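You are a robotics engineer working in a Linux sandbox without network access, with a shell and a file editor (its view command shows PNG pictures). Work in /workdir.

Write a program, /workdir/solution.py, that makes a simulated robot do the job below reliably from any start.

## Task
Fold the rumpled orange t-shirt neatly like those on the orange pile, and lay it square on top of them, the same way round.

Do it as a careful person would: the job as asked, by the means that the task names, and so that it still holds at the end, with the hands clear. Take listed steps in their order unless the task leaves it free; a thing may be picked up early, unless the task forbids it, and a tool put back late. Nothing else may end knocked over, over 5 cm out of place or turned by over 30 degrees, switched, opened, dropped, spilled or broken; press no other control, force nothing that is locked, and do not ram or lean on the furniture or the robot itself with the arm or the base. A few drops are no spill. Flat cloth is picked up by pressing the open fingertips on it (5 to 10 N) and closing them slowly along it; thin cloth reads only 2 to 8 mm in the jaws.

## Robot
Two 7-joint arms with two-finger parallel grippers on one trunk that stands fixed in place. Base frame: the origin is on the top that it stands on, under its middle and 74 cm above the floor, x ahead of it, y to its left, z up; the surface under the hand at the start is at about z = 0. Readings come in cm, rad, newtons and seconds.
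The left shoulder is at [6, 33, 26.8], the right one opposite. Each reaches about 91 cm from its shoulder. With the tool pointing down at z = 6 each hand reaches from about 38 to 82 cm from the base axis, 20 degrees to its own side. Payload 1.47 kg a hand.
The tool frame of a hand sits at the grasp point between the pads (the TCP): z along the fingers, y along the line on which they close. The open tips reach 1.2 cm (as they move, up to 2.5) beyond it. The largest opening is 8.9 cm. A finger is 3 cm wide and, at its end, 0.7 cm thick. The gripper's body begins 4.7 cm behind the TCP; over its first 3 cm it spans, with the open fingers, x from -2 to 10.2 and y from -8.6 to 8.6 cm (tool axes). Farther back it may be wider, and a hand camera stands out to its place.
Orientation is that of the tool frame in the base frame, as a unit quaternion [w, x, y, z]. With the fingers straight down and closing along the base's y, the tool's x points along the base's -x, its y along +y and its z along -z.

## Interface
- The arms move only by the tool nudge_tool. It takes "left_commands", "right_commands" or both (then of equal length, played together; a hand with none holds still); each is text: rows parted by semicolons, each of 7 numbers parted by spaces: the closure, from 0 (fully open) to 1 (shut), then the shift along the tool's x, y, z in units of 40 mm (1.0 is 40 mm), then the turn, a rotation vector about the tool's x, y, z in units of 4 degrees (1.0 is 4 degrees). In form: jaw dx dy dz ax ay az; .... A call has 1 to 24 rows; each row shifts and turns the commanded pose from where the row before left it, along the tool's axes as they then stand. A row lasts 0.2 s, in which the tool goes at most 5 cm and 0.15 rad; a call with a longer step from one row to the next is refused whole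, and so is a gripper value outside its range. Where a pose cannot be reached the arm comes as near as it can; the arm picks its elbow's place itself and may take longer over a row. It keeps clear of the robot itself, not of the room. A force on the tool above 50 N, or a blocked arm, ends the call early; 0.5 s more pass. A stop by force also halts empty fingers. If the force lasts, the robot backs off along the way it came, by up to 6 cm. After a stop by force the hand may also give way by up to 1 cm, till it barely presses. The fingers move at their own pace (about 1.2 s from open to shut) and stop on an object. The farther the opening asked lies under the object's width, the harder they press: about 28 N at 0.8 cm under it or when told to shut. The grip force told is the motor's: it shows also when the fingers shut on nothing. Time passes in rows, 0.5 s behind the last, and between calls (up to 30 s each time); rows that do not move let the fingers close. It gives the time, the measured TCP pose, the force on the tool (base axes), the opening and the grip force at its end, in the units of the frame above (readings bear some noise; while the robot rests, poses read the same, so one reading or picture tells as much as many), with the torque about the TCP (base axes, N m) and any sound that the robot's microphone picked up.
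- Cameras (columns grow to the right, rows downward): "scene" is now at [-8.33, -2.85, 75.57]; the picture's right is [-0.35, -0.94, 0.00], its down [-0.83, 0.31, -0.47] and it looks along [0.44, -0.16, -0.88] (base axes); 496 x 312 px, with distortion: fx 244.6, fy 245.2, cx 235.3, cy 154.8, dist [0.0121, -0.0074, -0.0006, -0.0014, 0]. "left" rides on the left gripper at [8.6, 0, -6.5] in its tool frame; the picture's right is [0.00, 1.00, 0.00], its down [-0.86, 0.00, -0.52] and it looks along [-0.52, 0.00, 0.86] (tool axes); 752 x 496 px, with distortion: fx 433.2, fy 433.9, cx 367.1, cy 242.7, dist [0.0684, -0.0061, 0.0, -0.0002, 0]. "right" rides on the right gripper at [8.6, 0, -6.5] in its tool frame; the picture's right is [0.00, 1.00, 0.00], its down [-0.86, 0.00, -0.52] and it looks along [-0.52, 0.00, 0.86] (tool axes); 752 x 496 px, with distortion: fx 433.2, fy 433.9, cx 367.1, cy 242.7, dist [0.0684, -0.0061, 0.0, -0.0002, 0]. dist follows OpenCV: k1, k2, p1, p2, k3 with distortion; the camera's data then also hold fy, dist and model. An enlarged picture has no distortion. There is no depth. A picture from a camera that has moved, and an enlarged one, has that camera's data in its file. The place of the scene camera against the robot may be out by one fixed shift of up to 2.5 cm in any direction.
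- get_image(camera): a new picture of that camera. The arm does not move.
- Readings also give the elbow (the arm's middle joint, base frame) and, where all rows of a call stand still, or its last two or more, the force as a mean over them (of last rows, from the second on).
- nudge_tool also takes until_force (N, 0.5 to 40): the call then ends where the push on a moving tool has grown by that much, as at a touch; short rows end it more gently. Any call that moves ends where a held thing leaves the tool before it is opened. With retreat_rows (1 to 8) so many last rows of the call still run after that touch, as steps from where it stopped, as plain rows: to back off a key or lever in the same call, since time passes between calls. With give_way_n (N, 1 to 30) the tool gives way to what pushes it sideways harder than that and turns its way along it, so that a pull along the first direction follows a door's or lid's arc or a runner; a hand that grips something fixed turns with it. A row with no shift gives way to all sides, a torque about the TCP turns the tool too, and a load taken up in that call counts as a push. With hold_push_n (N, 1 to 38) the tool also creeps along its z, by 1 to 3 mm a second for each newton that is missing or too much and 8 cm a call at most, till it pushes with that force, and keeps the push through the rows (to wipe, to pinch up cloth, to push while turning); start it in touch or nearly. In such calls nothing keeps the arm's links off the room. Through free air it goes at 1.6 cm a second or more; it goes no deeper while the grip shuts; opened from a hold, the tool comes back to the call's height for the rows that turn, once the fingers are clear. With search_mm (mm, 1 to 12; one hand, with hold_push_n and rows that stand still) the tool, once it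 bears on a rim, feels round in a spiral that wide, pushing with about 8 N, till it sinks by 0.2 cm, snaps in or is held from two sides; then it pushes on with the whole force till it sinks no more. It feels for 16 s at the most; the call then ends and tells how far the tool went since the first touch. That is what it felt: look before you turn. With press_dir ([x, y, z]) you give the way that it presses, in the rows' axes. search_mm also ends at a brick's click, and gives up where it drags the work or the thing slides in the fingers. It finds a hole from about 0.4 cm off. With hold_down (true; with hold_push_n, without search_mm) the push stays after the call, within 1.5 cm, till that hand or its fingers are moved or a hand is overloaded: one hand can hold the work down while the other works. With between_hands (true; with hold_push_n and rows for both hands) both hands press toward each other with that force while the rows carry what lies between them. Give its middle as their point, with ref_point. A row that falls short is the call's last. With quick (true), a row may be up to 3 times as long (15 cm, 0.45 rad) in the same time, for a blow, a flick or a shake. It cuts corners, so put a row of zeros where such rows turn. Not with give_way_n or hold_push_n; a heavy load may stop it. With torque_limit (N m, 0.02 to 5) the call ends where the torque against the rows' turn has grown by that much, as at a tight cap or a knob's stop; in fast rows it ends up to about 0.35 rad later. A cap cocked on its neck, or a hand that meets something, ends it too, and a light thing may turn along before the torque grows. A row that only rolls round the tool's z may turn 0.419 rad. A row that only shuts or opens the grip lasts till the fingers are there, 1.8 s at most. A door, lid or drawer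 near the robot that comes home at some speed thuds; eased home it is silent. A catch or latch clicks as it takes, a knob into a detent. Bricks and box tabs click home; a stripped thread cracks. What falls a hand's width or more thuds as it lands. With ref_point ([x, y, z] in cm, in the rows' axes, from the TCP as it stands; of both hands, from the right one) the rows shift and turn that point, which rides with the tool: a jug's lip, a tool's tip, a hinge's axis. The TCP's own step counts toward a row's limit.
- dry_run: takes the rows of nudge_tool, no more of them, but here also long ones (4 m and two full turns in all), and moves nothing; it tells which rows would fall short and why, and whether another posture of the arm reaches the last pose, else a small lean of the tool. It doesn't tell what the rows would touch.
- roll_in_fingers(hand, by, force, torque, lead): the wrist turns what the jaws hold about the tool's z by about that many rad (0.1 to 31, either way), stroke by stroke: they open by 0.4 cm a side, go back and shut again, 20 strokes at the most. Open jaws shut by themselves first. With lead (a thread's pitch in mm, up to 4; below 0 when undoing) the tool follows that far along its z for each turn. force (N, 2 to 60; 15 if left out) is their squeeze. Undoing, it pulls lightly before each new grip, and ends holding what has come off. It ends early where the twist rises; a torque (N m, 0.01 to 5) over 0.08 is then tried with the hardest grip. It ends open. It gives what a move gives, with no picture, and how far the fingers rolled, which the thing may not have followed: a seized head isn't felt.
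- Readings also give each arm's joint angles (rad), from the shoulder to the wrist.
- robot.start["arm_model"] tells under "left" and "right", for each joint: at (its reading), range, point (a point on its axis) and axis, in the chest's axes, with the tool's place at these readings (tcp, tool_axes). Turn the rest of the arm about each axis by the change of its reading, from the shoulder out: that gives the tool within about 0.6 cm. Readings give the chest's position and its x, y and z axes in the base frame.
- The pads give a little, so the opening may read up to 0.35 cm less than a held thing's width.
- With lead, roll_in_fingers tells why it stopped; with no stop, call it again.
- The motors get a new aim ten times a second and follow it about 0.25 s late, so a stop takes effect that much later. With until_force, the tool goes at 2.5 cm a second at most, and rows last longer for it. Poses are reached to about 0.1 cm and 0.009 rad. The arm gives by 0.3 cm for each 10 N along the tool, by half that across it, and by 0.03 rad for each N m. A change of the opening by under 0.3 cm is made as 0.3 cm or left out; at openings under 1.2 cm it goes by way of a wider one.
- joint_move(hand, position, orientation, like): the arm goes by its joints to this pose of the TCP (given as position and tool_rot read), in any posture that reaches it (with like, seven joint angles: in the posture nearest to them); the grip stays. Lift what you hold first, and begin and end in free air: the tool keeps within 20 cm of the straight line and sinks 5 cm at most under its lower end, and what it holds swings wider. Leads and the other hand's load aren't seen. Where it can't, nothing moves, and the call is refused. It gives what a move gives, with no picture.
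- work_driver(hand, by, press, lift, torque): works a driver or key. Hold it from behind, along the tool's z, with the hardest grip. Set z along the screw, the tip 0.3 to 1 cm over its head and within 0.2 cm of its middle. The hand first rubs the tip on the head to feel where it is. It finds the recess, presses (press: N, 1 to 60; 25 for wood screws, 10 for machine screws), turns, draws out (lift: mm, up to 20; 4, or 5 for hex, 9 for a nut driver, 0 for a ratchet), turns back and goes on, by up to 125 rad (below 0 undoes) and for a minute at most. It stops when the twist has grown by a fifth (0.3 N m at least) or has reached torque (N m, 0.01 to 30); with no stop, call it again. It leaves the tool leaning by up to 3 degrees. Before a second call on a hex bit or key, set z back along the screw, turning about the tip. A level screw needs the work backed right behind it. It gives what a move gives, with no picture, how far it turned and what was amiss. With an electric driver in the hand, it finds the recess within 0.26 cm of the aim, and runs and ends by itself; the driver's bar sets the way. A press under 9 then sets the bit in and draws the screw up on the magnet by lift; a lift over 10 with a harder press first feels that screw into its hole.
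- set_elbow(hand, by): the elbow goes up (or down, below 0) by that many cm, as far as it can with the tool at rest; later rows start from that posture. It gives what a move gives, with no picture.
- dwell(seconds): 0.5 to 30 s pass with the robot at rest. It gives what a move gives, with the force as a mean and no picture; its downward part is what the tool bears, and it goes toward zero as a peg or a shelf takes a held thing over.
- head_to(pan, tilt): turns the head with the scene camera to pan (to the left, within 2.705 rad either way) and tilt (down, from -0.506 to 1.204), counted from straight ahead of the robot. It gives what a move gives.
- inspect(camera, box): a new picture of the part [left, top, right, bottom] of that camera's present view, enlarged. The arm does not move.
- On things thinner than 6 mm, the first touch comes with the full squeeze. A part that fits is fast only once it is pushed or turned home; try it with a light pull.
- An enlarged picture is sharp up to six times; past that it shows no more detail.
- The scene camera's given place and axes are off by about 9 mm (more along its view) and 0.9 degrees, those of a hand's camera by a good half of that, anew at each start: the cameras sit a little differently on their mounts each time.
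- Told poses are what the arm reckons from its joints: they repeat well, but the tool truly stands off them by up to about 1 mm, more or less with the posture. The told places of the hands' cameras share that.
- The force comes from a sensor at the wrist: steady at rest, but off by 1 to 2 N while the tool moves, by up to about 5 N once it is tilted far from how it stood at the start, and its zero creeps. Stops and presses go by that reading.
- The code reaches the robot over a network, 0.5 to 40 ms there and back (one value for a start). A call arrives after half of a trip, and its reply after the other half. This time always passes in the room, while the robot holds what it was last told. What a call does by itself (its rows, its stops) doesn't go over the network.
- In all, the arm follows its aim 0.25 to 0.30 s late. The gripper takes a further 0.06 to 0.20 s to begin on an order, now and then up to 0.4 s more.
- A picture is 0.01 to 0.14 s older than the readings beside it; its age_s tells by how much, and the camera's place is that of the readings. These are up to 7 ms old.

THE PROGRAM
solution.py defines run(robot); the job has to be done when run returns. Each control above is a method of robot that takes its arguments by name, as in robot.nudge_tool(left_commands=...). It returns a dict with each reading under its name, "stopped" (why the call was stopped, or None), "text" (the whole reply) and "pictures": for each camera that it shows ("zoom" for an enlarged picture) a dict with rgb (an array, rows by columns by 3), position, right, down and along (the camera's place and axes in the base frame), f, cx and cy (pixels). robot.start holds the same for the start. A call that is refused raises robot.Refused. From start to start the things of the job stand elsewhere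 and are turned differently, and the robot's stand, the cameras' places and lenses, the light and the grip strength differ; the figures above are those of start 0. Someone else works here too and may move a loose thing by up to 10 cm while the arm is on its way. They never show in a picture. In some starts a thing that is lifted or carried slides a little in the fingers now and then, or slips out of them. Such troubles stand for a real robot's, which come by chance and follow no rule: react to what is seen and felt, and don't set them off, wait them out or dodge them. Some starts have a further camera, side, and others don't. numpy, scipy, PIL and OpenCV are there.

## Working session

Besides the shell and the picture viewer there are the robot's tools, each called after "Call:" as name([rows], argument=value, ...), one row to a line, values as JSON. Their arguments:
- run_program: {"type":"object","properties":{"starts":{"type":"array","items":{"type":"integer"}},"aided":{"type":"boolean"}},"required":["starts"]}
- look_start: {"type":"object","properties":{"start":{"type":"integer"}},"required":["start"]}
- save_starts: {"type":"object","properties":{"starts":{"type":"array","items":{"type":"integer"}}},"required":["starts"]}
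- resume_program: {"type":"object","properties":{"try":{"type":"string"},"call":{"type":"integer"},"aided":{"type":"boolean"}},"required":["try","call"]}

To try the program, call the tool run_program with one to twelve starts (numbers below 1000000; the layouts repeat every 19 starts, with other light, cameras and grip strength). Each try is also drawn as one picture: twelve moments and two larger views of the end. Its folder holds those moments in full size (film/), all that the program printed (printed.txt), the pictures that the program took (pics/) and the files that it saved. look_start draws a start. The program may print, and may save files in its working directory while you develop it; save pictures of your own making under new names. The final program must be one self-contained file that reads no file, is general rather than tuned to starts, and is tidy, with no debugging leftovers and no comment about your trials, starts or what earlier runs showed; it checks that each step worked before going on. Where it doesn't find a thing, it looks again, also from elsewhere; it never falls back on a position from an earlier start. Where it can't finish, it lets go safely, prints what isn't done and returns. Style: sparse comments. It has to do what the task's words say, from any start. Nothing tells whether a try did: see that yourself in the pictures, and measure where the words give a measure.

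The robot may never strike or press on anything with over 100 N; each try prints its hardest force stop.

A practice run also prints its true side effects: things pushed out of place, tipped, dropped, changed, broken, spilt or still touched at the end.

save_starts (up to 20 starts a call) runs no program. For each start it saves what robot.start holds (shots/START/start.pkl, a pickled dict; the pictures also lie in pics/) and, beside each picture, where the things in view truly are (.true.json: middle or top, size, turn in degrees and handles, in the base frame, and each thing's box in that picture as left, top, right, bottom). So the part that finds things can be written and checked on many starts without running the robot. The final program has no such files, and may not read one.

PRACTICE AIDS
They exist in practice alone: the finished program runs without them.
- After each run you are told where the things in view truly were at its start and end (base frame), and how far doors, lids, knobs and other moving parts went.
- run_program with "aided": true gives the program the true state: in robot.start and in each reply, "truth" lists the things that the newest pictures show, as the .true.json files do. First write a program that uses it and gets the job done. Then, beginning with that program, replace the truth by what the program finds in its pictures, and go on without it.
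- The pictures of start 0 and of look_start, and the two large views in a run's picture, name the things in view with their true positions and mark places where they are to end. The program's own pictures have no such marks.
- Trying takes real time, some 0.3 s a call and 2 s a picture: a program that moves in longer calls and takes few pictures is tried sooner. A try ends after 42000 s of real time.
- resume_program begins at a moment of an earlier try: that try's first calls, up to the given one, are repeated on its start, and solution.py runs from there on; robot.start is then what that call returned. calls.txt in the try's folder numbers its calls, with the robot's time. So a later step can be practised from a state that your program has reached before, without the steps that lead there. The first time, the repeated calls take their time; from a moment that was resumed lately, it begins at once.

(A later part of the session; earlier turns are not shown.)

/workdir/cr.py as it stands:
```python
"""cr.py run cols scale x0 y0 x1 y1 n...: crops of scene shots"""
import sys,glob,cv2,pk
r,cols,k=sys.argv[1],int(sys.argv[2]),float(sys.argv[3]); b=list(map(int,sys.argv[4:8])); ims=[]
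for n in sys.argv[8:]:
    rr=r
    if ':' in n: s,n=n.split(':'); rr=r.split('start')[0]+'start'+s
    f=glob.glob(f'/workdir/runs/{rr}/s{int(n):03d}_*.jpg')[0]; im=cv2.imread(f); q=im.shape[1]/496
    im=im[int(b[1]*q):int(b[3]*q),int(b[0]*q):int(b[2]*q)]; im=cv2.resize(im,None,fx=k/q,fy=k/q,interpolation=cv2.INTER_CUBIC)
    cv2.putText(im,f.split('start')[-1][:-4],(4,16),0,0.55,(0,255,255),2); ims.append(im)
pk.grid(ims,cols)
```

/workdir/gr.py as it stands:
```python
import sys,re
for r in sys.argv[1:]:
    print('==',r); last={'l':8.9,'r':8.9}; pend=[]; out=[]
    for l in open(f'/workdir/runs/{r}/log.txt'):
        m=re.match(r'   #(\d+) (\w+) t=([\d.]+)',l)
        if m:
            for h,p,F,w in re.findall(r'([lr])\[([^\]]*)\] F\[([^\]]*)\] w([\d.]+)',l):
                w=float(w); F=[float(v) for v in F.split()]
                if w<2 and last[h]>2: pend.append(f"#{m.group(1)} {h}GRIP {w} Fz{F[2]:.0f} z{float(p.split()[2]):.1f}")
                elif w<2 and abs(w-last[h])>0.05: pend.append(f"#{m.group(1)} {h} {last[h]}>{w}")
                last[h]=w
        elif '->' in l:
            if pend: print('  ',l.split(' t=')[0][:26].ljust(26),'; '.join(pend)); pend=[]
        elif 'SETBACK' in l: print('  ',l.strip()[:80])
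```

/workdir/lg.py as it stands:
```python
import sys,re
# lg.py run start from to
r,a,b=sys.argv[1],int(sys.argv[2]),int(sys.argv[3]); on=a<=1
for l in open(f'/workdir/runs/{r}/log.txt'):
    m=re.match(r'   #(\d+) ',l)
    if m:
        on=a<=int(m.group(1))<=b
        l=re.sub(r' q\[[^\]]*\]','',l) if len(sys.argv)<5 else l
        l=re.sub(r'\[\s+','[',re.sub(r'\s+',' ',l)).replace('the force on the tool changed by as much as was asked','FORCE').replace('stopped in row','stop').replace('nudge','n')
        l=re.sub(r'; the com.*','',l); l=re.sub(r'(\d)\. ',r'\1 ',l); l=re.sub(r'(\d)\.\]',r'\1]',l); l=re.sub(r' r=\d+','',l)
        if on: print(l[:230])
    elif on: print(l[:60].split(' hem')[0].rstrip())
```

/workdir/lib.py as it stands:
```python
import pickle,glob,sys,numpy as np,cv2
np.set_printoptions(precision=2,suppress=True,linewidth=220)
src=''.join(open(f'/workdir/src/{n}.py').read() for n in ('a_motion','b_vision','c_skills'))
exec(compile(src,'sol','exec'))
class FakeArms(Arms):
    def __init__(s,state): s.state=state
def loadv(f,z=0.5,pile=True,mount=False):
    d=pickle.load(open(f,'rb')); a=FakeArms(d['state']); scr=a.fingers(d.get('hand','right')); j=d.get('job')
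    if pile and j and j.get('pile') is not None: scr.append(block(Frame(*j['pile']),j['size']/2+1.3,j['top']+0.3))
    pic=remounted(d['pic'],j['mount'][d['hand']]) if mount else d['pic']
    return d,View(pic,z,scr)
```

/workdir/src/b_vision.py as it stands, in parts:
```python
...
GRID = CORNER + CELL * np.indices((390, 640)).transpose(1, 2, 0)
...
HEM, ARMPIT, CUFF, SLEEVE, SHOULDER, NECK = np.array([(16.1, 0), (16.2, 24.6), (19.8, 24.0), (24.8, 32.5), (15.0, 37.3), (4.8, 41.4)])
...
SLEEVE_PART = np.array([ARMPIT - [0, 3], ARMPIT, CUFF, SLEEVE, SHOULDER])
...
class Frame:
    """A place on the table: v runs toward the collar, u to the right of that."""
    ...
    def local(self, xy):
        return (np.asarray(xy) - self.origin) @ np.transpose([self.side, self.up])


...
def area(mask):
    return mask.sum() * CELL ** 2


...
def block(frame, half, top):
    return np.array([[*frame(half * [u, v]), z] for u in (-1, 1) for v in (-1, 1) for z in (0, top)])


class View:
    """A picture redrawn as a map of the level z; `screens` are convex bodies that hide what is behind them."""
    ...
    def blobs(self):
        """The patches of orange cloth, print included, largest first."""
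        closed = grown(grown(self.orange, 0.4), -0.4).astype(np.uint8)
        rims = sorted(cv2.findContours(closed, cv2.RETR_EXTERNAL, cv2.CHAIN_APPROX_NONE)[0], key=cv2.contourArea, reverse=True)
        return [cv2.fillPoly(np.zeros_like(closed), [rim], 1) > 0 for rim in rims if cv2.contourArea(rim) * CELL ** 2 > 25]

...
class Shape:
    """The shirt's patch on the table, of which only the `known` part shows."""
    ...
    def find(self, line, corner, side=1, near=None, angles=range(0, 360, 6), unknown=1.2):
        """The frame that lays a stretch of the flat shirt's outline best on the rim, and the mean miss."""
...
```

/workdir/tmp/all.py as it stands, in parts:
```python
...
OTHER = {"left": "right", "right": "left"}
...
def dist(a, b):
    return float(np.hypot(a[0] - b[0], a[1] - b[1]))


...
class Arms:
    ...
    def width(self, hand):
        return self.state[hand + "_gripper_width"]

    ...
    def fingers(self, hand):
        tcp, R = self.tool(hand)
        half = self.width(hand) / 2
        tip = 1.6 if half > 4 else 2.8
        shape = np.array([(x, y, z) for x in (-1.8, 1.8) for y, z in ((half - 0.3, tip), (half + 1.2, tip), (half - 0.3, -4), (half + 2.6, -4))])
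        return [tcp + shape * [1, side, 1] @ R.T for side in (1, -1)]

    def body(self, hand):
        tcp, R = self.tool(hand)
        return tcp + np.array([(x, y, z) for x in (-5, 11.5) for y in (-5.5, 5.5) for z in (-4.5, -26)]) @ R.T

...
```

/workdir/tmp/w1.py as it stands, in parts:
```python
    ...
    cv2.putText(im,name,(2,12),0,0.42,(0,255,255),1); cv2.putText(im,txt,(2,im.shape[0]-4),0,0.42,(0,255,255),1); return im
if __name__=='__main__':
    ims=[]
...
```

View /workdir/tmp/m.png

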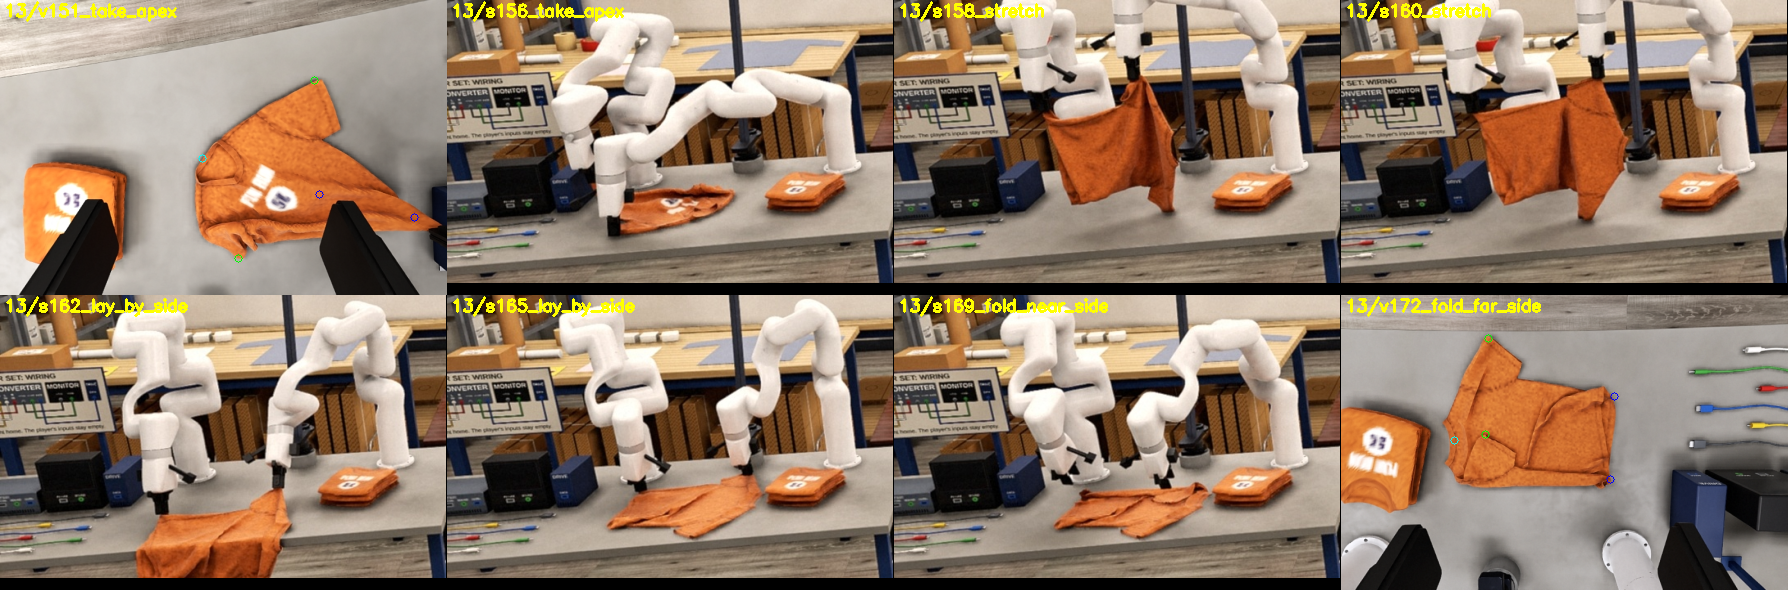

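```bash
cd /workdir && python3 lg.py 011_start14 23 31 | cut -c1-150; echo ...; python3 lg.py 011_start14 61 78 q | sed 's/ F\[[^]]*\]//g' | cut -c1-250; echo; python3 lg.py 011_start0 138 170 | cut -c1-150
```

```text
 #24 n5 t=25.6 l[37.6 34 44.4] F[0.1 -0.2 0.2] w8.89 r[37.9 -37.9 38.5] F[-0.1 0.1 -0.3] w8.89 
 #25 n12 t=28.1 l[17.8 -15.8 21.5] F[0.8 -0.2 -0.3] w5.44 r[37.9 -38 38.5] F[0 0.2 0 ] w8.89 left hand out of reach, approached as far as the arm can:
 #26 n8 t=28.9 l[17.7 -16.1 21 ] F[0.6 -0.7 0.3] w5.44 r[37.9 -37.9 38.5] F[-0.2 0.2 0 ] w8.89 left hand out of reach, approached as far as the arm ca
 #27 n6 t=29.6 l[17.7 -16.1 21 ] F[0.1 -0.1 0 ] w5.44 r[37.9 -37.9 38.5] F[-0.1 0.3 -0.2] w8.89 left hand out of reach, approached as far as the arm c
 #28 n6 t=30.3 l[17.7 -16.1 21 ] F[0.2 -0.3 0 ] w5.44 r[37.9 -37.9 38.5] F[0 0.4 0 ] w8.89 left hand out of reach, approached as far as the arm can: r
 #29 n6 t=31.0 l[17.7 -16.1 21 ] F[0.4 0.1 0 ] w5.44 r[37.9 -37.9 38.5] F[0 0.2 0.1] w8.89 left hand out of reach, approached as far as the arm can: r
 #30 n6 t=31.8 l[17.7 -16.1 21 ] F[0.1 -0.3 -0.1] w5.44 r[37.9 -37.9 38.5] F[-0.2 0.5 0.1] w8.89 left hand out of reach, approached as far as the arm 
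 #31 n9 t=32.5 l[17.7 -16.1 21 ] F[0.2 -0.3 0 ] w5.44 r[37.9 -37.9 38.5] F[-0.3 0.4 0.1] w8.89 left hand out of reach, approached as far as the arm ca
take_tip -> left t=32
...
 #62 n8 t=74.3 l[22.9 -2.4 11.9] w3.64 q[0.5 -0.1 0.6 2.5 0.1 0.8 1 ] r[40.2 -15.1 55.2] w8.89 q[-0.3 -0.5 0.5 1.6 0.2 1.6 0.3] 
 #64 n5 t=76.6 l[23 -2.4 11.9] w3.64 q[0.5 -0.1 0.6 2.5 0.1 0.8 1 ] r[37.7 -38 38.6] w8.89 q[-0.3 -0.6 0.1 2.2 0.1 1.5 -0.2] 
 #66 n9 t=79.1 l[38.6 -20.1 5.4] w5.36 q[0.6 0.8 0.5 1.5 -0.4 0.9 -0.2] r[37.7 -38 38.6] w8.89 q[-0.3 -0.6 0.1 2.2 0.1 1.5 -0.2] 
 #67 n4 t=80.4 l[38.5 -20 3 ] w5.36 q[0.6 0.8 0.5 1.5 -0.5 0.9 -0.2] r[37.7 -38 38.6] w8.89 q[-0.3 -0.6 0.1 2.2 0.1 1.5 -0.2] 
 #68 n2 t=81.4 l[38.5 -20.1 2.8] w5.36 q[0.6 0.8 0.5 1.5 -0.5 0.9 -0.2] r[37.7 -38 38.6] w8.89 q[-0.3 -0.6 0.1 2.2 0.1 1.5 -0.2] 
 #69 n2 t=82.3 l[38.5 -20.1 2.5] w5.4 q[0.6 0.8 0.5 1.5 -0.5 0.9 -0.2] r[37.7 -38 38.6] w8.89 q[-0.3 -0.6 0.1 2.2 0.1 1.5 -0.2] 
 #70 n5 t=83.8 l[35.8 -20.4 2.7] w1.08 q[0.7 0.8 0.5 1.6 -0.5 0.9 -0.2] r[37.7 -38 38.6] w8.89 q[-0.3 -0.6 0.1 2.2 0.1 1.5 -0.2] 
take_tip -> left t=84
 #72 n10 t=86.1 l[36.5 -21.9 34.7] w0.29 q[0.7 0.4 0.6 1.3 -0.4 1.3 -0.2] r[37.3 -39 40.2] w8.89 q[-0.3 -0.6 -0 2.1 0.2 1.5 -0.3] stop 9 (left hand): the arm was blocked (hand on the other arm)
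take_lowest -> FAIL t=86
fold_near_side -> FAIL t=86
NOTE SETBACK stopped in row 9 (left hand): the arm was block
 #74 n6 t=88.6 l[37.4 -26.8 56.2] w0.29 q[0.8 0.4 0.6 1 -0.5 1.2 -0.2] r[37.6 -38.1 38.6] w8.89 q[-0.3 -0.6 0.1 2.2 0.1 1.4 -0.2] 
 #76 n11 t=91.5 l[24.1 2.3 19.5] w0.29 q[0.6 -0.4 0.4 2.5 0.2 1 1.3] r[35.7 -21.8 40.2] w8.89 q[-0.2 -0.8 0.4 2.3 0.3 1.4 0.1] 

 #139 n13 t=177.5 l[42.7 -36.3 5.4] F[0.9 0.9 0.5] w4.36 r[25.9 -39.2 5.4] F[-0.4 -0.4 0.1] w4.39 
 #140 n4 t=178.8 l[42.9 -36.2 3.1] F[0.8 0.6 1.7] w4.36 r[26.2 -39.2 3 ] F[-0.4 -0.4 0.2] w4.39 
 #141 n2 t=179.7 l[42.9 -36.3 3 ] F[1.1 0.6 4.5] w4.36 r[26.1 -39.2 2.7] F[0.1 -0.8 2.5] w4.39 
 #142 n2 t=180.7 l[42.9 -36.4 3 ] F[0.6 1.3 7.5] w4.39 r[26.1 -39.2 2.7] F[-0.1 0.2 6.1] w4.39 
 #143 n5 t=182.7 l[42.9 -36.5 3.2] F[-3.7 0.4 12.9] w0.44 r[26.4 -37 2.8] F[0.3 2.1 17.3] w0.4 
 #145 n16 t=186.6 l[43.5 -8.4 3.9] F[0.3 -0.2 2.3] w0.4 r[25.7 -9.5 3.9] F[0.6 -0.3 0.5] w0.33 
 #147 n5 t=188.2 l[43.5 -5.9 11.9] F[1.3 0.1 0.9] w3.6 r[25.7 -7 12 ] F[-0.3 -0.3 0 ] w3.6 
fold_hem ->  t=188
 #149 n9 t=190.5 l[33.6 26.9 40.4] F[1.2 -0.2 0.8] w8.84 r[41 -27.8 55.4] F[-0.4 -0.4 0.1] w8.88 
 #151 n8 t=192.8 l[37.5 34 44.4] F[-0.4 0.4 0.1] w8.84 r[40 -14.9 55.2] F[-0.5 -0.5 0.1] w8.88 
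NOTE folded [34.9 -9.8] 93.37 [21. 21.] 0.85
 #153 n12 t=195.8 l[26.6 -21.5 5.6] F[-0.9 0.6 -0.9] w5.53 r[44.8 -20.6 5.9] F[-0.4 -0.6 0.1] w5.43 
 #154 n4 t=197.1 l[26.6 -21.6 3.5] F[-1 0.6 0.5] w5.53 r[44.6 -20.5 3.5] F[-0.4 -0.5 -0.1] w5.43 
 #155 n2 t=198.1 l[26.5 -21.8 3.4] F[0.7 0.8 2.4] w5.53 r[44.8 -20.5 3.4] F[-2.1 -1.4 3.9] w5.49 
 #156 n5 t=199.6 l[26.1 -19.1 3 ] F[-1.5 -1.1 9 ] w0.72 r[44.6 -17.9 2.7] F[-1 -4.6 7.7] w0.0 
stack -> FAIL t=200
NOTE SETBACK a pinch took no cloth
 #158 n6 t=203.3 l[26.2 -18.9 10.4] F[-0.8 0.5 -0.4] w3.6 r[44.5 -17.9 10.4] F[-0.4 -0.4 -0.1] w3.6 
 #160 n8 t=205.6 l[37.6 34 44.4] F[0 0.4 -0.1] w8.88 r[37.7 -38.1 38.4] F[-0.3 -0.3 0.1] w8.88 
let_go ->  t=206
 #161 n8 t=207.8 l[33.6 26.9 40.5] F[0.7 0.4 0.7] w8.88 r[41.1 -27.9 55.1] F[-0.4 -0.4 0.1] w8.88 
 #163 n8 t=210.0 l[37.5 34 44.4] F[-0.5 0.5 -0.1] w8.88 r[40 -15 55.3] F[-0.4 -0.4 0.1] w8.88 
NOTE folded [35.  -8.4] 94.97 [21.3 20.7] 0.86
 #165 n12 t=213.1 l[26.5 -20.1 5.7] F[-1 0.6 -0.8] w5.49 r[45.2 -18.8 6 ] F[-0.6 -0.4 -0.1] w5.56 
 #166 n4 t=214.4 l[26.8 -20.4 3.5] F[-1.1 0.9 -0.1] w5.49 r[45.3 -18.7 3.5] F[-0.5 -0.3 -0.1] w5.56 
 #167 n2 t=215.3 l[26.8 -20.5 3.5] F[0 0.9 2.3] w5.49 r[45.2 -18.7 3.4] F[-1 -0.8 3.5] w5.56 
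 #168 n5 t=216.9 l[26.4 -17.8 3 ] F[-0.5 -1.3 10 ] w0.72 r[45 -15.9 2.7] F[-3.7 -3.8 12 ] w0.0 
stack -> FAIL t=217
NOTE SETBACK a pinch took no cloth
 #170 n6 t=219.2 l[26.3 -17.5 10.3] F[-0.9 0.8 -0.6] w3.6 r[44.9 -15.9 10.4] F[-0.4 -0.5 -0.4] w3.6 
```

```bash
cd /workdir && python3 lg.py 011_start13 228 283 | cut -c1-150; grep TRUTH runs/011_start13/log.txt | cut -c1-900; python3 gr.py 011_start13 011_start9 | cut -c1-150 | grep -v "lay_out  *$" | head -60
```

```text
 #228 n13 t=291.9 l[62.1 2.5 53.3] F[0.2 0 -0.4] w0.19 r[62.5 -27.5 44.4] F[-0.3 -0.2 -0.1] w0.23 
 #230 n12 t=295.7 l[34.6 2.5 14.2] F[0.5 -0.1 -0.3] w0.19 r[38.6 -27.6 6.4] F[-0.3 -0.1 0 ] w0.23 
 #233 n4 t=297.2 l[12.4 2.5 3.6] F[0 -0.4 0.8] w0.19 r[21.3 -27.3 3.6] F[0.1 0.1 0.4] w0.23 
lay_by_side -> 35.0 t=297
 #235 n12 t=301.0 l[40.4 2.5 3.3] F[-0.4 -0.4 0.9] w0.19 r[31.2 -27.5 3.5] F[-0.2 0 0.5] w0.23 
 #237 n5 t=303.2 l[42.8 2.5 11.3] F[-0.7 -0.5 1 ] w3.61 r[33.6 -27.6 11.5] F[-0.2 0 0.4] w3.65 
fold_near_side ->  t=303
 #239 n8 t=306.2 l[37.5 33.9 44.4] F[0 -0.4 0 ] w8.89 r[40.2 -15.2 55.3] F[-0.2 -0.3 -0.1] w8.89 
 #240 joint1 t=307.3 l[37.5 34 44.4] F[0 -0.5 0.2] w8.89 r[40.2 -15.3 55.2] F[-0.2 0 0.3] w8.89 
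NOTE near fold [ 34.8 -30. ] 85.57 0.45 [-9.4 -9.9] -10.31 -
 #242 n10 t=311.4 l[59 -0.3 5 ] F[0 -0.5 0.3] w4.45 r[51 -29.8 4.9] F[-0.2 0 0.4] w4.37 
 #243 n4 t=312.8 l[59 -0.3 2.6] F[-0.4 0 3.8] w4.45 r[51 -29.9 2.6] F[-0.6 0.1 5.2] w4.41 
 #244 n5 t=315.1 l[56.8 -0.2 2.7] F[-0.7 -0.9 8 ] w0.46 r[48.9 -29.7 2.7] F[0.9 -0.1 8.8] w0.27 
 #246 n10 t=319.2 l[34.8 1.2 3.5] F[0.3 -0.6 0.8] w0.42 r[39 -29.1 3.4] F[-0.3 0.1 0.7] w0.23 
 #248 n5 t=320.9 l[32.4 1.4 11.4] F[0.2 -0.2 -0.2] w3.61 r[36.7 -28.9 11.5] F[-0.1 -0.4 0 ] w3.57 
fold_far_side ->  t=321
 #250 n8 t=323.2 l[37.5 34 44.4] F[0 -0.6 0.1] w8.89 r[40.1 -15.1 55.3] F[-0.5 0 0.2] w8.89 
 #251 joint1 t=327.5 l[37.5 34 44.4] F[-0.2 -0.4 0.1] w8.89 r[40.1 -15.1 55.4] F[-0.1 -0.2 0 ] w8.89 
NOTE folded [35.9 -9. ] 86.82 [19.4 43.3] 0.93
 #253 n12 t=330.6 l[42.8 -30.3 5.7] F[-0.2 -0.8 0.3] w4.45 r[27.1 -29.6 5.3] F[-0.2 -0.2 0.4] w4.45 
 #254 n4 t=331.9 l[42.7 -30.3 3.3] F[0.2 -0.7 2.4] w4.41 r[27.3 -29.7 3 ] F[-0.7 -0.1 3.5] w4.45 
 #255 n2 t=332.9 l[42.7 -30.3 3.3] F[-0.5 0.5 5.8] w4.45 r[27.3 -29.6 3 ] F[-1.1 1.2 7.5] w4.48 
 #256 n5 t=334.5 l[42.9 -28.4 2.9] F[0.1 -2.3 7.6] w0.19 r[27.4 -27.6 2.9] F[-0.7 -3.4 15.7] w0.34 
 #258 n16 t=338.3 l[45.1 7.8 4.5] F[-0.4 -0.8 0.6] w0.15 r[28.5 8.2 4.2] F[-0.3 -0.6 0.5] w0.3 
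 #260 n5 t=339.9 l[45.3 10.4 12.6] F[-0.3 -1.1 0.6] w3.57 r[28.7 10.8 12.1] F[0 -0.3 0.1] w3.61 
fold_hem ->  t=340
 #262 n8 t=342.9 l[33.4 31.3 40.5] F[0 -1.1 0.4] w8.89 r[41.1 -27.8 55.3] F[-0.7 0 0.4] w8.89 
 #264 n8 t=345.9 l[37.5 34 44.5] F[0 -0.5 0.2] w8.89 r[40 -15.1 55.2] F[-0.2 -0.1 0 ] w8.89 
 #265 joint1 t=346.9 l[37.5 34 44.4] F[0 -0.4 0 ] w8.89 r[40 -15.1 55.2] F[-0.3 0 -0.1] w8.89 
NOTE folded [36.3  1. ] 86.05 [20.  22.9] 0.88
 #267 n11 t=349.8 l[26.9 -10.6 6 ] F[-0.1 0.1 0.3] w5.47 r[44.1 -12 6 ] F[-0.3 0 0 ] w5.51 
 #268 n4 t=351.2 l[26.9 -10.7 3.4] F[-0.4 0.2 0.2] w5.47 r[44.1 -11.8 3.5] F[-0.2 -0.2 0.1] w5.51 
 #269 n2 t=352.1 l[26.9 -10.6 3.4] F[-0.5 0 3 ] w5.47 r[44.1 -11.8 3.4] F[-2.2 -0.9 5 ] w5.55 
 #270 n5 t=353.7 l[27 -8.1 2.9] F[-1.1 -1.3 8.5] w0.53 r[44.4 -9 2.9] F[-1.2 -2.1 12.1] w0.53 
 #272 n16 t=357.5 l[23.8 37.3 31.9] F[-0.3 -0.9 0.3] w0.42 r[19.4 20.4 31.5] F[-0.2 0.3 -0.2] w0.46 
 #274 n11 t=360.3 l[44 32.2 9.4] F[-2.6 0.1 4.8] w0.46 r[39.7 15.4 9.4] F[-3.3 -0.3 5.4] w0.46 
 #276 n5 t=362.4 l[46.3 31.6 17.3] F[-0.5 -0.8 1.1] w3.65 r[42.1 14.8 17.2] F[-0.6 0.1 0.3] w3.65 
stack ->  t=362
 #278 n9 t=364.8 l[37.4 34.1 44.4] F[-0.1 -0.2 -0.1] w8.89 r[37.5 -37.9 38.5] F[-0.3 -0.2 0.1] w8.89 
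 #279 joint1 t=365.9 l[37.5 34.1 44.4] F[0.1 -0.2 0 ] w8.89 r[37.5 -38 38.5] F[-0.3 0 0.2] w8.89 
 #280 n8 t=368.0 l[33.2 31.3 40.5] F[-0.2 -1 0.4] w8.89 r[41 -26 55.2] F[-0.5 -0.4 -0.1] w8.89 
TRUTH [{'name': 'orange t-shirt', 'centre': [31.9, 26.1, 7.6
 {'name': 'folded orange t-shirt', 'centre': [32.2, 26.1, 5.
 {'name': 'folded orange t-shirt', 'centre': [32.1, 27.3, 3.
 {'name': 'folded orange t-shirt', 'centre': [31.4, 26.6, 1.
TRUTH [{'name': 'orange t-shirt', 'centre': [31.9, 26.1, 7.6], 'corners': [[43.8, 33.0, 6.9], [24.5, 39.1, 6.2], [18.6, 19.3, 6.0], [39.4, 15.3, 7.4]], 'top_z': 9.8, 'own_corners': [[21.9, 18.4, 5.7], [29.2, 34.6, 7.2], [26.0, 25.8, 8.5], [27.1, 26.5, 7.9]], 'lies_open': 0.32, 'neck': [20.6, 28.9, 5.1]}
== 011_start13
   take_tip -> right          #31 rGRIP 0.3 Fz10 z2.9
   take_lowest ->             #42 lGRIP 0.3 Fz7 z2.7
   take -> -5.13              #58 lGRIP 0.23 Fz12 z2.7; #58 rGRIP 0.23 Fz12 z2.7
   take_tip -> right          #73 rGRIP 0.42 Fz10 z2.9
   take_lowest ->             #75 r 0.42>0.34; #86 lGRIP 0.23 Fz10 z2.7
   take -> -75.37             #101 rGRIP 0.23 Fz8 z2.7
   take_tip -> right          #120 rGRIP 0.65 Fz8 z2.9
   take_lowest ->             #122 r 0.65>0.42; #124 r 0.42>0.34; #131 lGRIP 0.3 Fz11 z2.8
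   take -> -78.22             #146 rGRIP 0.23 Fz8 z2.7
   take_tip -> right          #164 rGRIP 0.27 Fz7 z2.8
   take_lowest ->             #175 lGRIP 0.23 Fz10 z2.8
   take -> -73.35             #190 rGRIP 0.23 Fz8 z2.7
   NOTE SETBACK the first side is not folded square
   take -> 17.27              #209 lGRIP 0.27 Fz7 z2.7; #209 rGRIP 0.23 Fz11 z2.7
   take -> 15.23              #226 lGRIP 0.19 Fz11 z2.7; #226 rGRIP 0.23 Fz11 z2.7
   fold_far_side ->           #244 lGRIP 0.46 Fz8 z2.7; #244 rGRIP 0.27 Fz9 z2.7
   fold_hem ->                #256 lGRIP 0.19 Fz8 z2.9; #256 rGRIP 0.34 Fz16 z2.9
   stack ->                   #270 lGRIP 0.53 Fz8 z2.9; #270 rGRIP 0.53 Fz12 z2.9; #272 l 0.53>0.42; #272 r 0.53>0.46
== 011_start9
   take_tip -> right          #29 rGRIP 0.39 Fz9 z2.9
   take_lowest ->             #40 lGRIP 0.33 Fz11 z2.9
   take -> -61.16             #55 lGRIP 0.27 Fz20 z2.8; #55 rGRIP 0.21 Fz8 z2.6
   take_tip -> right          #71 rGRIP 0.27 Fz9 z2.7
   take_lowest ->             #82 lGRIP 0.33 Fz12 z3.0
   take -> -83.55             #97 rGRIP 0.24 Fz7 z2.7
   take_tip -> right          #116 rGRIP 0.36 Fz7 z2.8
   take_lowest ->             #129 lGRIP 0.27 Fz12 z2.7
   take_tip -> right          #148 rGRIP 0.21 Fz10 z2.6
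   take_lowest ->             #159 lGRIP 0.24 Fz9 z2.8
   take_tip -> right          #178 rGRIP 0.24 Fz10 z2.7
   take_lowest ->             #189 lGRIP 0.27 Fz7 z2.7
   take -> 42.42              #204 lGRIP 0.21 Fz9 z2.7; #204 rGRIP 0.24 Fz17 z2.9
   take_tip -> right          #223 rGRIP 0.36 Fz12 z2.7
   take_lowest ->             #234 lGRIP 0.24 Fz10 z2.8
   take -> -38.51             #250 rGRIP 0.21 Fz9 z2.6
   take -> -77.67             #265 rGRIP 0.36 Fz8 z2.7
   take_tip -> right          #284 rGRIP 0.39 Fz9 z2.8
   take_lowest ->             #295 lGRIP 0.27 Fz14 z3.0
   take -> -44.78             #310 rGRIP 0.24 Fz10 z2.7
   take_tip -> right          #326 rGRIP 0.24 Fz11 z2.7
   take_lowest ->             #339 lGRIP 0.21 Fz12 z2.7
   take -> -74.87             #354 rGRIP 0.24 Fz8 z2.7
   NOTE SETBACK the first side is not folded square
   take -> 18.38              #373 lGRIP 0.51 Fz10 z2.8; #373 rGRIP 0.27 Fz10 z2.7
   lay_by_side ->             #375 l 0.51>0.45; #380 l 0.45>0.39
   take -> 12.42              #389 lGRIP 0.21 Fz8 z2.7; #389 rGRIP 0.24 Fz9 z2.7
   NOTE SETBACK the first side is not folded square
   take -> 17.64              #408 lGRIP 0.39 Fz9 z2.7; #408 rGRIP 0.24 Fz9 z2.7
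   take -> 12.67              #425 lGRIP 0.21 Fz9 z2.7; #425 rGRIP 0.27 Fz9 z2.7
   NOTE SETBACK the first side is not folded square
   take -> FAIL               #444 lGRIP 0.39 Fz9 z2.7; #444 rGRIP 0.24 Fz10 z2.7
```

```bash
cd /workdir
cp -r src tmp/src_v2
cat > tmp/w2.py <<'EOF'
import sys; sys.path.insert(0,'/workdir'); sys.path.insert(0,'/workdir/tmp')
from lib import *
import pk
from w1 import draw
def real(f):
    d,v=loadv(f,mount=True); E=d['job']['edge']; a=FakeArms(d['state']); o=OTHER[d['hand']]
    if a.width(o)<2:
        v=View(v.pic,0.5,a.fingers(d['hand'])+a.fingers(o)+[a.body(o),block(Frame(*d['job']['pile']),d['job']['size']/2+1.3,d['job']['top']+0.3)])
    table=(np.abs(GRID[...,1])<55)&(GRID[...,0]>0)&(GRID[...,0]<E+1)
    b=[b&table for b in v.blobs() if area(b&table)>60]
    return d,v,Shape(max(b,key=area),v.seen&(GRID[...,0]<E-0.3))
if __name__=='__main__':
    LONG=np.vstack([SLEEVE_PART,NECK])
    for f in sorted(glob.glob('/workdir/runs/011_*/v*_fold_[nf]*_side.pkl')):
        d,v,sh=real(f); t=next(t for t in d['truth'] if t['name']=='orange t-shirt'); C=np.array(t['own_corners'])[:,:2]
        out=[]
        for s in (1,-1):
            a=sh.find(SLEEVE_PART,SLEEVE,s); b=sh.find(LONG,SLEEVE,s)
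            if min(a[1],b[1])<0.5: out.append('s%d short %.2f long %.2f tiperr %.1f H@%s'%(s,a[1],b[1],min(dist(b[0](SLEEVE*[s,1]),c) for c in C[2:]),min((b[0].local(c)*[s,1] for c in C[:2]),key=lambda q:dist(q,HEM)).round()))
        if out: print(f.split('start')[-1][:-9].ljust(22),' | '.join(out))
EOF
python3 tmp/w2.py
```

```text
0/v024_fold_near       s1 short 0.44 long 0.37 tiperr 4.8 H@[12. 31.]
0/v050_fold_near       s1 short 0.57 long 0.42 tiperr 26.6 H@[24. 32.] | s-1 short 0.56 long 0.47 tiperr 26.4 H@[24. 33.]
0/v064_fold_near       s1 short 0.60 long 0.45 tiperr 4.7 H@[15. 21.] | s-1 short 0.41 long 0.33 tiperr 3.6 H@[14. 21.]
0/v093_fold_near       s-1 short 0.21 long 0.19 tiperr 1.6 H@[15.  0.]
0/v109_fold_near       s1 short 0.53 long 0.41 tiperr 31.4 H@[24. 33.] | s-1 short 0.54 long 0.42 tiperr 30.2 H@[23. 33.]
0/v128_fold_far        s1 short 0.53 long 0.47 tiperr 34.5 H@[14. 16.] | s-1 short 0.54 long 0.44 tiperr 33.8 H@[14.  9.]
0/v186_fold_near       s-1 short 0.47 long 0.54 tiperr 16.4 H@[ 9. 22.]
0/v214_fold_near       s1 short 0.65 long 0.48 tiperr 29.4 H@[28. 29.]
0/v229_fold_near       s-1 short 0.57 long 0.48 tiperr 3.8 H@[18.  2.]
0/v257_fold_near       s-1 short 0.58 long 0.45 tiperr 17.7 H@[11.  6.]
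0/v271_fold_near       s1 short 0.55 long 0.46 tiperr 34.6 H@[23. 33.] | s-1 short 0.30 long 0.26 tiperr 1.7 H@[16. -0.]
0/v289_fold_far        s1 short 0.48 long 0.54 tiperr 5.3 H@[-6. 12.] | s-1 short 0.51 long 0.38 tiperr 5.1 H@[-12.  32.]
0/v291_fold_near       s1 short 0.47 long 0.55 tiperr 5.3 H@[-6. 12.] | s-1 short 0.52 long 0.39 tiperr 5.1 H@[-12.  32.]
0/v318_fold_near       s-1 short 0.32 long 0.35 tiperr 1.5 H@[5. 4.]
0/v350_fold_near       s1 short 0.58 long 0.46 tiperr 32.0 H@[ 1. 23.] | s-1 short 0.30 long 0.25 tiperr 1.3 H@[15.  1.]
0/v366_fold_near       s1 short 0.70 long 0.41 tiperr 34.8 H@[24. 33.] | s-1 short 0.56 long 0.47 tiperr 29.1 H@[23. 33.]
0/v385_fold_far        s1 short 0.47 long 0.47 tiperr 33.4 H@[17. 34.]
13/v025_fold_near      s1 short 0.32 long 0.30 tiperr 5.0 H@[12. 32.]
13/v052_fold_near      s1 short 0.56 long 0.42 tiperr 29.3 H@[24. 32.] | s-1 short 0.56 long 0.43 tiperr 24.7 H@[24. 33.]
13/v067_fold_near      s1 short 0.53 long 0.43 tiperr 19.3 H@[21. 30.] | s-1 short 0.41 long 0.46 tiperr 3.7 H@[13. 17.]
13/v096_fold_near      s1 short 0.54 long 0.40 tiperr 25.8 H@[24. 32.] | s-1 short 0.55 long 0.46 tiperr 30.9 H@[23. 33.]
13/v114_fold_near      s1 short 0.55 long 0.41 tiperr 30.6 H@[23. 33.] | s-1 short 0.51 long 0.47 tiperr 26.4 H@[24. 33.]
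13/v141_fold_near      s1 short 0.54 long 0.43 tiperr 30.0 H@[24. 33.] | s-1 short 0.54 long 0.42 tiperr 24.5 H@[24. 33.]
13/v158_fold_near      s1 short 0.52 long 0.42 tiperr 26.5 H@[23. 33.] | s-1 short 0.53 long 0.44 tiperr 32.6 H@[24. 33.]
13/v185_fold_near      s1 short 0.57 long 0.44 tiperr 29.0 H@[24. 33.] | s-1 short 0.54 long 0.47 tiperr 30.2 H@[11.  4.]
13/v204_fold_far       s1 short 0.16 long 0.30 tiperr 1.0 H@[16. -1.] | s-1 short 0.51 long 0.40 tiperr 36.4 H@[14. 10.]
13/v206_fold_near      s1 short 0.21 long 0.29 tiperr 1.0 H@[16. -2.] | s-1 short 0.51 long 0.40 tiperr 36.4 H@[14. 10.]
13/v222_fold_near      s1 short 0.12 long 0.32 tiperr 1.3 H@[16. -1.] | s-1 short 0.28 long 0.36 tiperr 1.6 H@[10.  1.]
13/v241_fold_far       s1 short 0.52 long 0.44 tiperr 35.4 H@[15. 15.] | s-1 short 0.56 long 0.43 tiperr 36.4 H@[16. 10.]
14/v023_fold_near      s1 short 0.48 long 0.42 tiperr 4.8 H@[12. 31.]
14/v035_fold_near      s1 short 0.45 long 0.42 tiperr 4.8 H@[12. 31.]
14/v094_fold_near      s1 short 0.62 long 0.49 tiperr 24.2 H@[ 8. 25.] | s-1 short 0.18 long 0.15 tiperr 1.6 H@[19. 14.]
14/v109_fold_near      s1 short 0.57 long 0.44 tiperr 21.9 H@[24. 33.]
14/v128_fold_far       s1 short 0.54 long 0.48 tiperr 33.1 H@[19. 34.] | s-1 short 0.54 long 0.41 tiperr 33.5 H@[14. 10.]
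2/v024_fold_near       s1 short 0.43 long 0.36 tiperr 4.7 H@[12. 31.]
2/v051_fold_near       s1 short 0.56 long 0.45 tiperr 2.9 H@[-6. 17.] | s-1 short 0.55 long 0.48 tiperr 27.6 H@[11. 10.]
2/v066_fold_near       s1 short 0.22 long 0.26 tiperr 1.5 H@[11.  1.] | s-1 short 0.47 long 0.65 tiperr 21.4 H@[20.  7.]
2/v097_fold_near       s1 short 0.52 long 0.39 tiperr 30.0 H@[24. 33.] | s-1 short 0.52 long 0.46 tiperr 29.2 H@[24. 33.]
2/v117_fold_far        s1 short 0.38 long 0.40 tiperr 31.0 H@[16. 14.] | s-1 short 0.53 long 0.36 tiperr 32.7 H@[13. 11.]
7/v024_fold_near       s1 short 0.49 long 0.41 tiperr 4.4 H@[12. 31.]
7/v051_fold_near       s-1 short 0.28 long 0.25 tiperr 1.4 H@[16.  8.]
7/v066_fold_near       s1 short 0.52 long 0.40 tiperr 30.6 H@[24. 33.] | s-1 short 0.52 long 0.42 tiperr 30.3 H@[24. 33.]
7/v085_fold_far        s1 short 0.22 long 0.43 tiperr 33.6 H@[19. 34.] | s-1 short 0.53 long 0.38 tiperr 33.9 H@[13. 10.]
9/v023_fold_near       s1 short 0.45 long 0.36 tiperr 4.7 H@[12. 32.]
9/v050_fold_near       s1 short 0.54 long 0.41 tiperr 1.9 H@[-5. 17.] | s-1 short 0.59 long 0.49 tiperr 27.3 H@[10. 10.]
9/v064_fold_near       s1 short 0.23 long 0.22 tiperr 1.5 H@[13.  0.] | s-1 short 0.50 long 0.38 tiperr 34.3 H@[25. 32.]
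9/v092_fold_near       s1 short 0.57 long 0.47 tiperr 29.1 H@[23. 33.] | s-1 short 0.57 long 0.48 tiperr 30.4 H@[11.  4.]
9/v110_fold_near       s1 short 0.51 long 0.41 tiperr 27.2 H@[23. 33.] | s-1 short 0.52 long 0.46 tiperr 25.8 H@[24. 33.]
9/v139_fold_near       s-1 short 0.18 long 0.20 tiperr 1.6 H@[14.  1.]
9/v169_fold_near       s1 short 0.56 long 0.47 tiperr 31.5 H@[ 2. 22.] | s-1 short 0.22 long 0.27 tiperr 1.4 H@[16.  3.]
9/v199_fold_near       s1 short 0.54 long 0.47 tiperr 1.6 H@[-8. -0.] | s-1 short 0.21 long 0.30 tiperr 1.7 H@[11.  1.]
9/v214_fold_near       s1 short 0.52 long 0.42 tiperr 32.3 H@[24. 33.] | s-1 short 0.52 long 0.44 tiperr 29.4 H@[23. 33.]
9/v245_fold_near       s1 short 0.20 long 0.22 tiperr 1.4 H@[16.  1.]
9/v260_fold_near       s1 short 0.57 long 0.43 tiperr 30.5 H@[24. 33.] | s-1 short 0.71 long 0.45 tiperr 33.5 H@[23. 33.]
9/v278_fold_near       s1 short 0.59 long 0.45 tiperr 35.6 H@[10. 10.] | s-1 short 0.78 long 0.47 tiperr 34.5 H@[24. 33.]
9/v305_fold_near       s1 short 0.57 long 0.47 tiperr 31.7 H@[24. 33.] | s-1 short 0.55 long 0.49 tiperr 9.0 H@[ 4. 15.]
9/v319_fold_near       s1 short 0.20 long 0.38 tiperr 1.1 H@[11.  8.] | s-1 short 0.51 long 0.39 tiperr 31.7 H@[22. 29.]
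9/v349_fold_near       s1 short 0.59 long 0.46 tiperr 33.2 H@[24. 33.]
9/v368_fold_far        s1 short 0.31 long 0.27 tiperr 1.1 H@[16. -2.] | s-1 short 0.58 long 0.43 tiperr 37.2 H@[14.  9.]
9/v370_fold_near       s1 short 0.31 long 0.27 tiperr 1.1 H@[16. -2.] | s-1 short 0.59 long 0.43 tiperr 37.1 H@[14.  9.]
9/v386_fold_near       s1 short 0.15 long 0.19 tiperr 1.6 H@[17. -1.] | s-1 short 0.53 long 0.46 tiperr 32.7 H@[24. 33.]
9/v403_fold_far        s1 short 0.54 long 0.34 tiperr 1.7 H@[16. -1.] | s-1 short 0.55 long 0.43 tiperr 37.3 H@[14.  9.]
9/v405_fold_near       s1 short 0.37 long 0.34 tiperr 1.7 H@[16. -1.] | s-1 short 0.54 long 0.44 tiperr 37.3 H@[14.  9.]
9/v422_fold_near       s1 short 0.15 long 0.20 tiperr 1.2 H@[16. -1.] | s-1 short 0.50 long 0.46 tiperr 33.1 H@[12.  4.]
9/v439_fold_far        s1 short 0.52 long 0.37 tiperr 2.0 H@[16. -1.] | s-1 short 0.52 long 0.43 tiperr 38.0 H@[15.  9.]
9/v441_fold_near       s1 short 0.51 long 0.35 tiperr 1.9 H@[16. -1.] | s-1 short 0.52 long 0.42 tiperr 38.1 H@[15.  9.]
```

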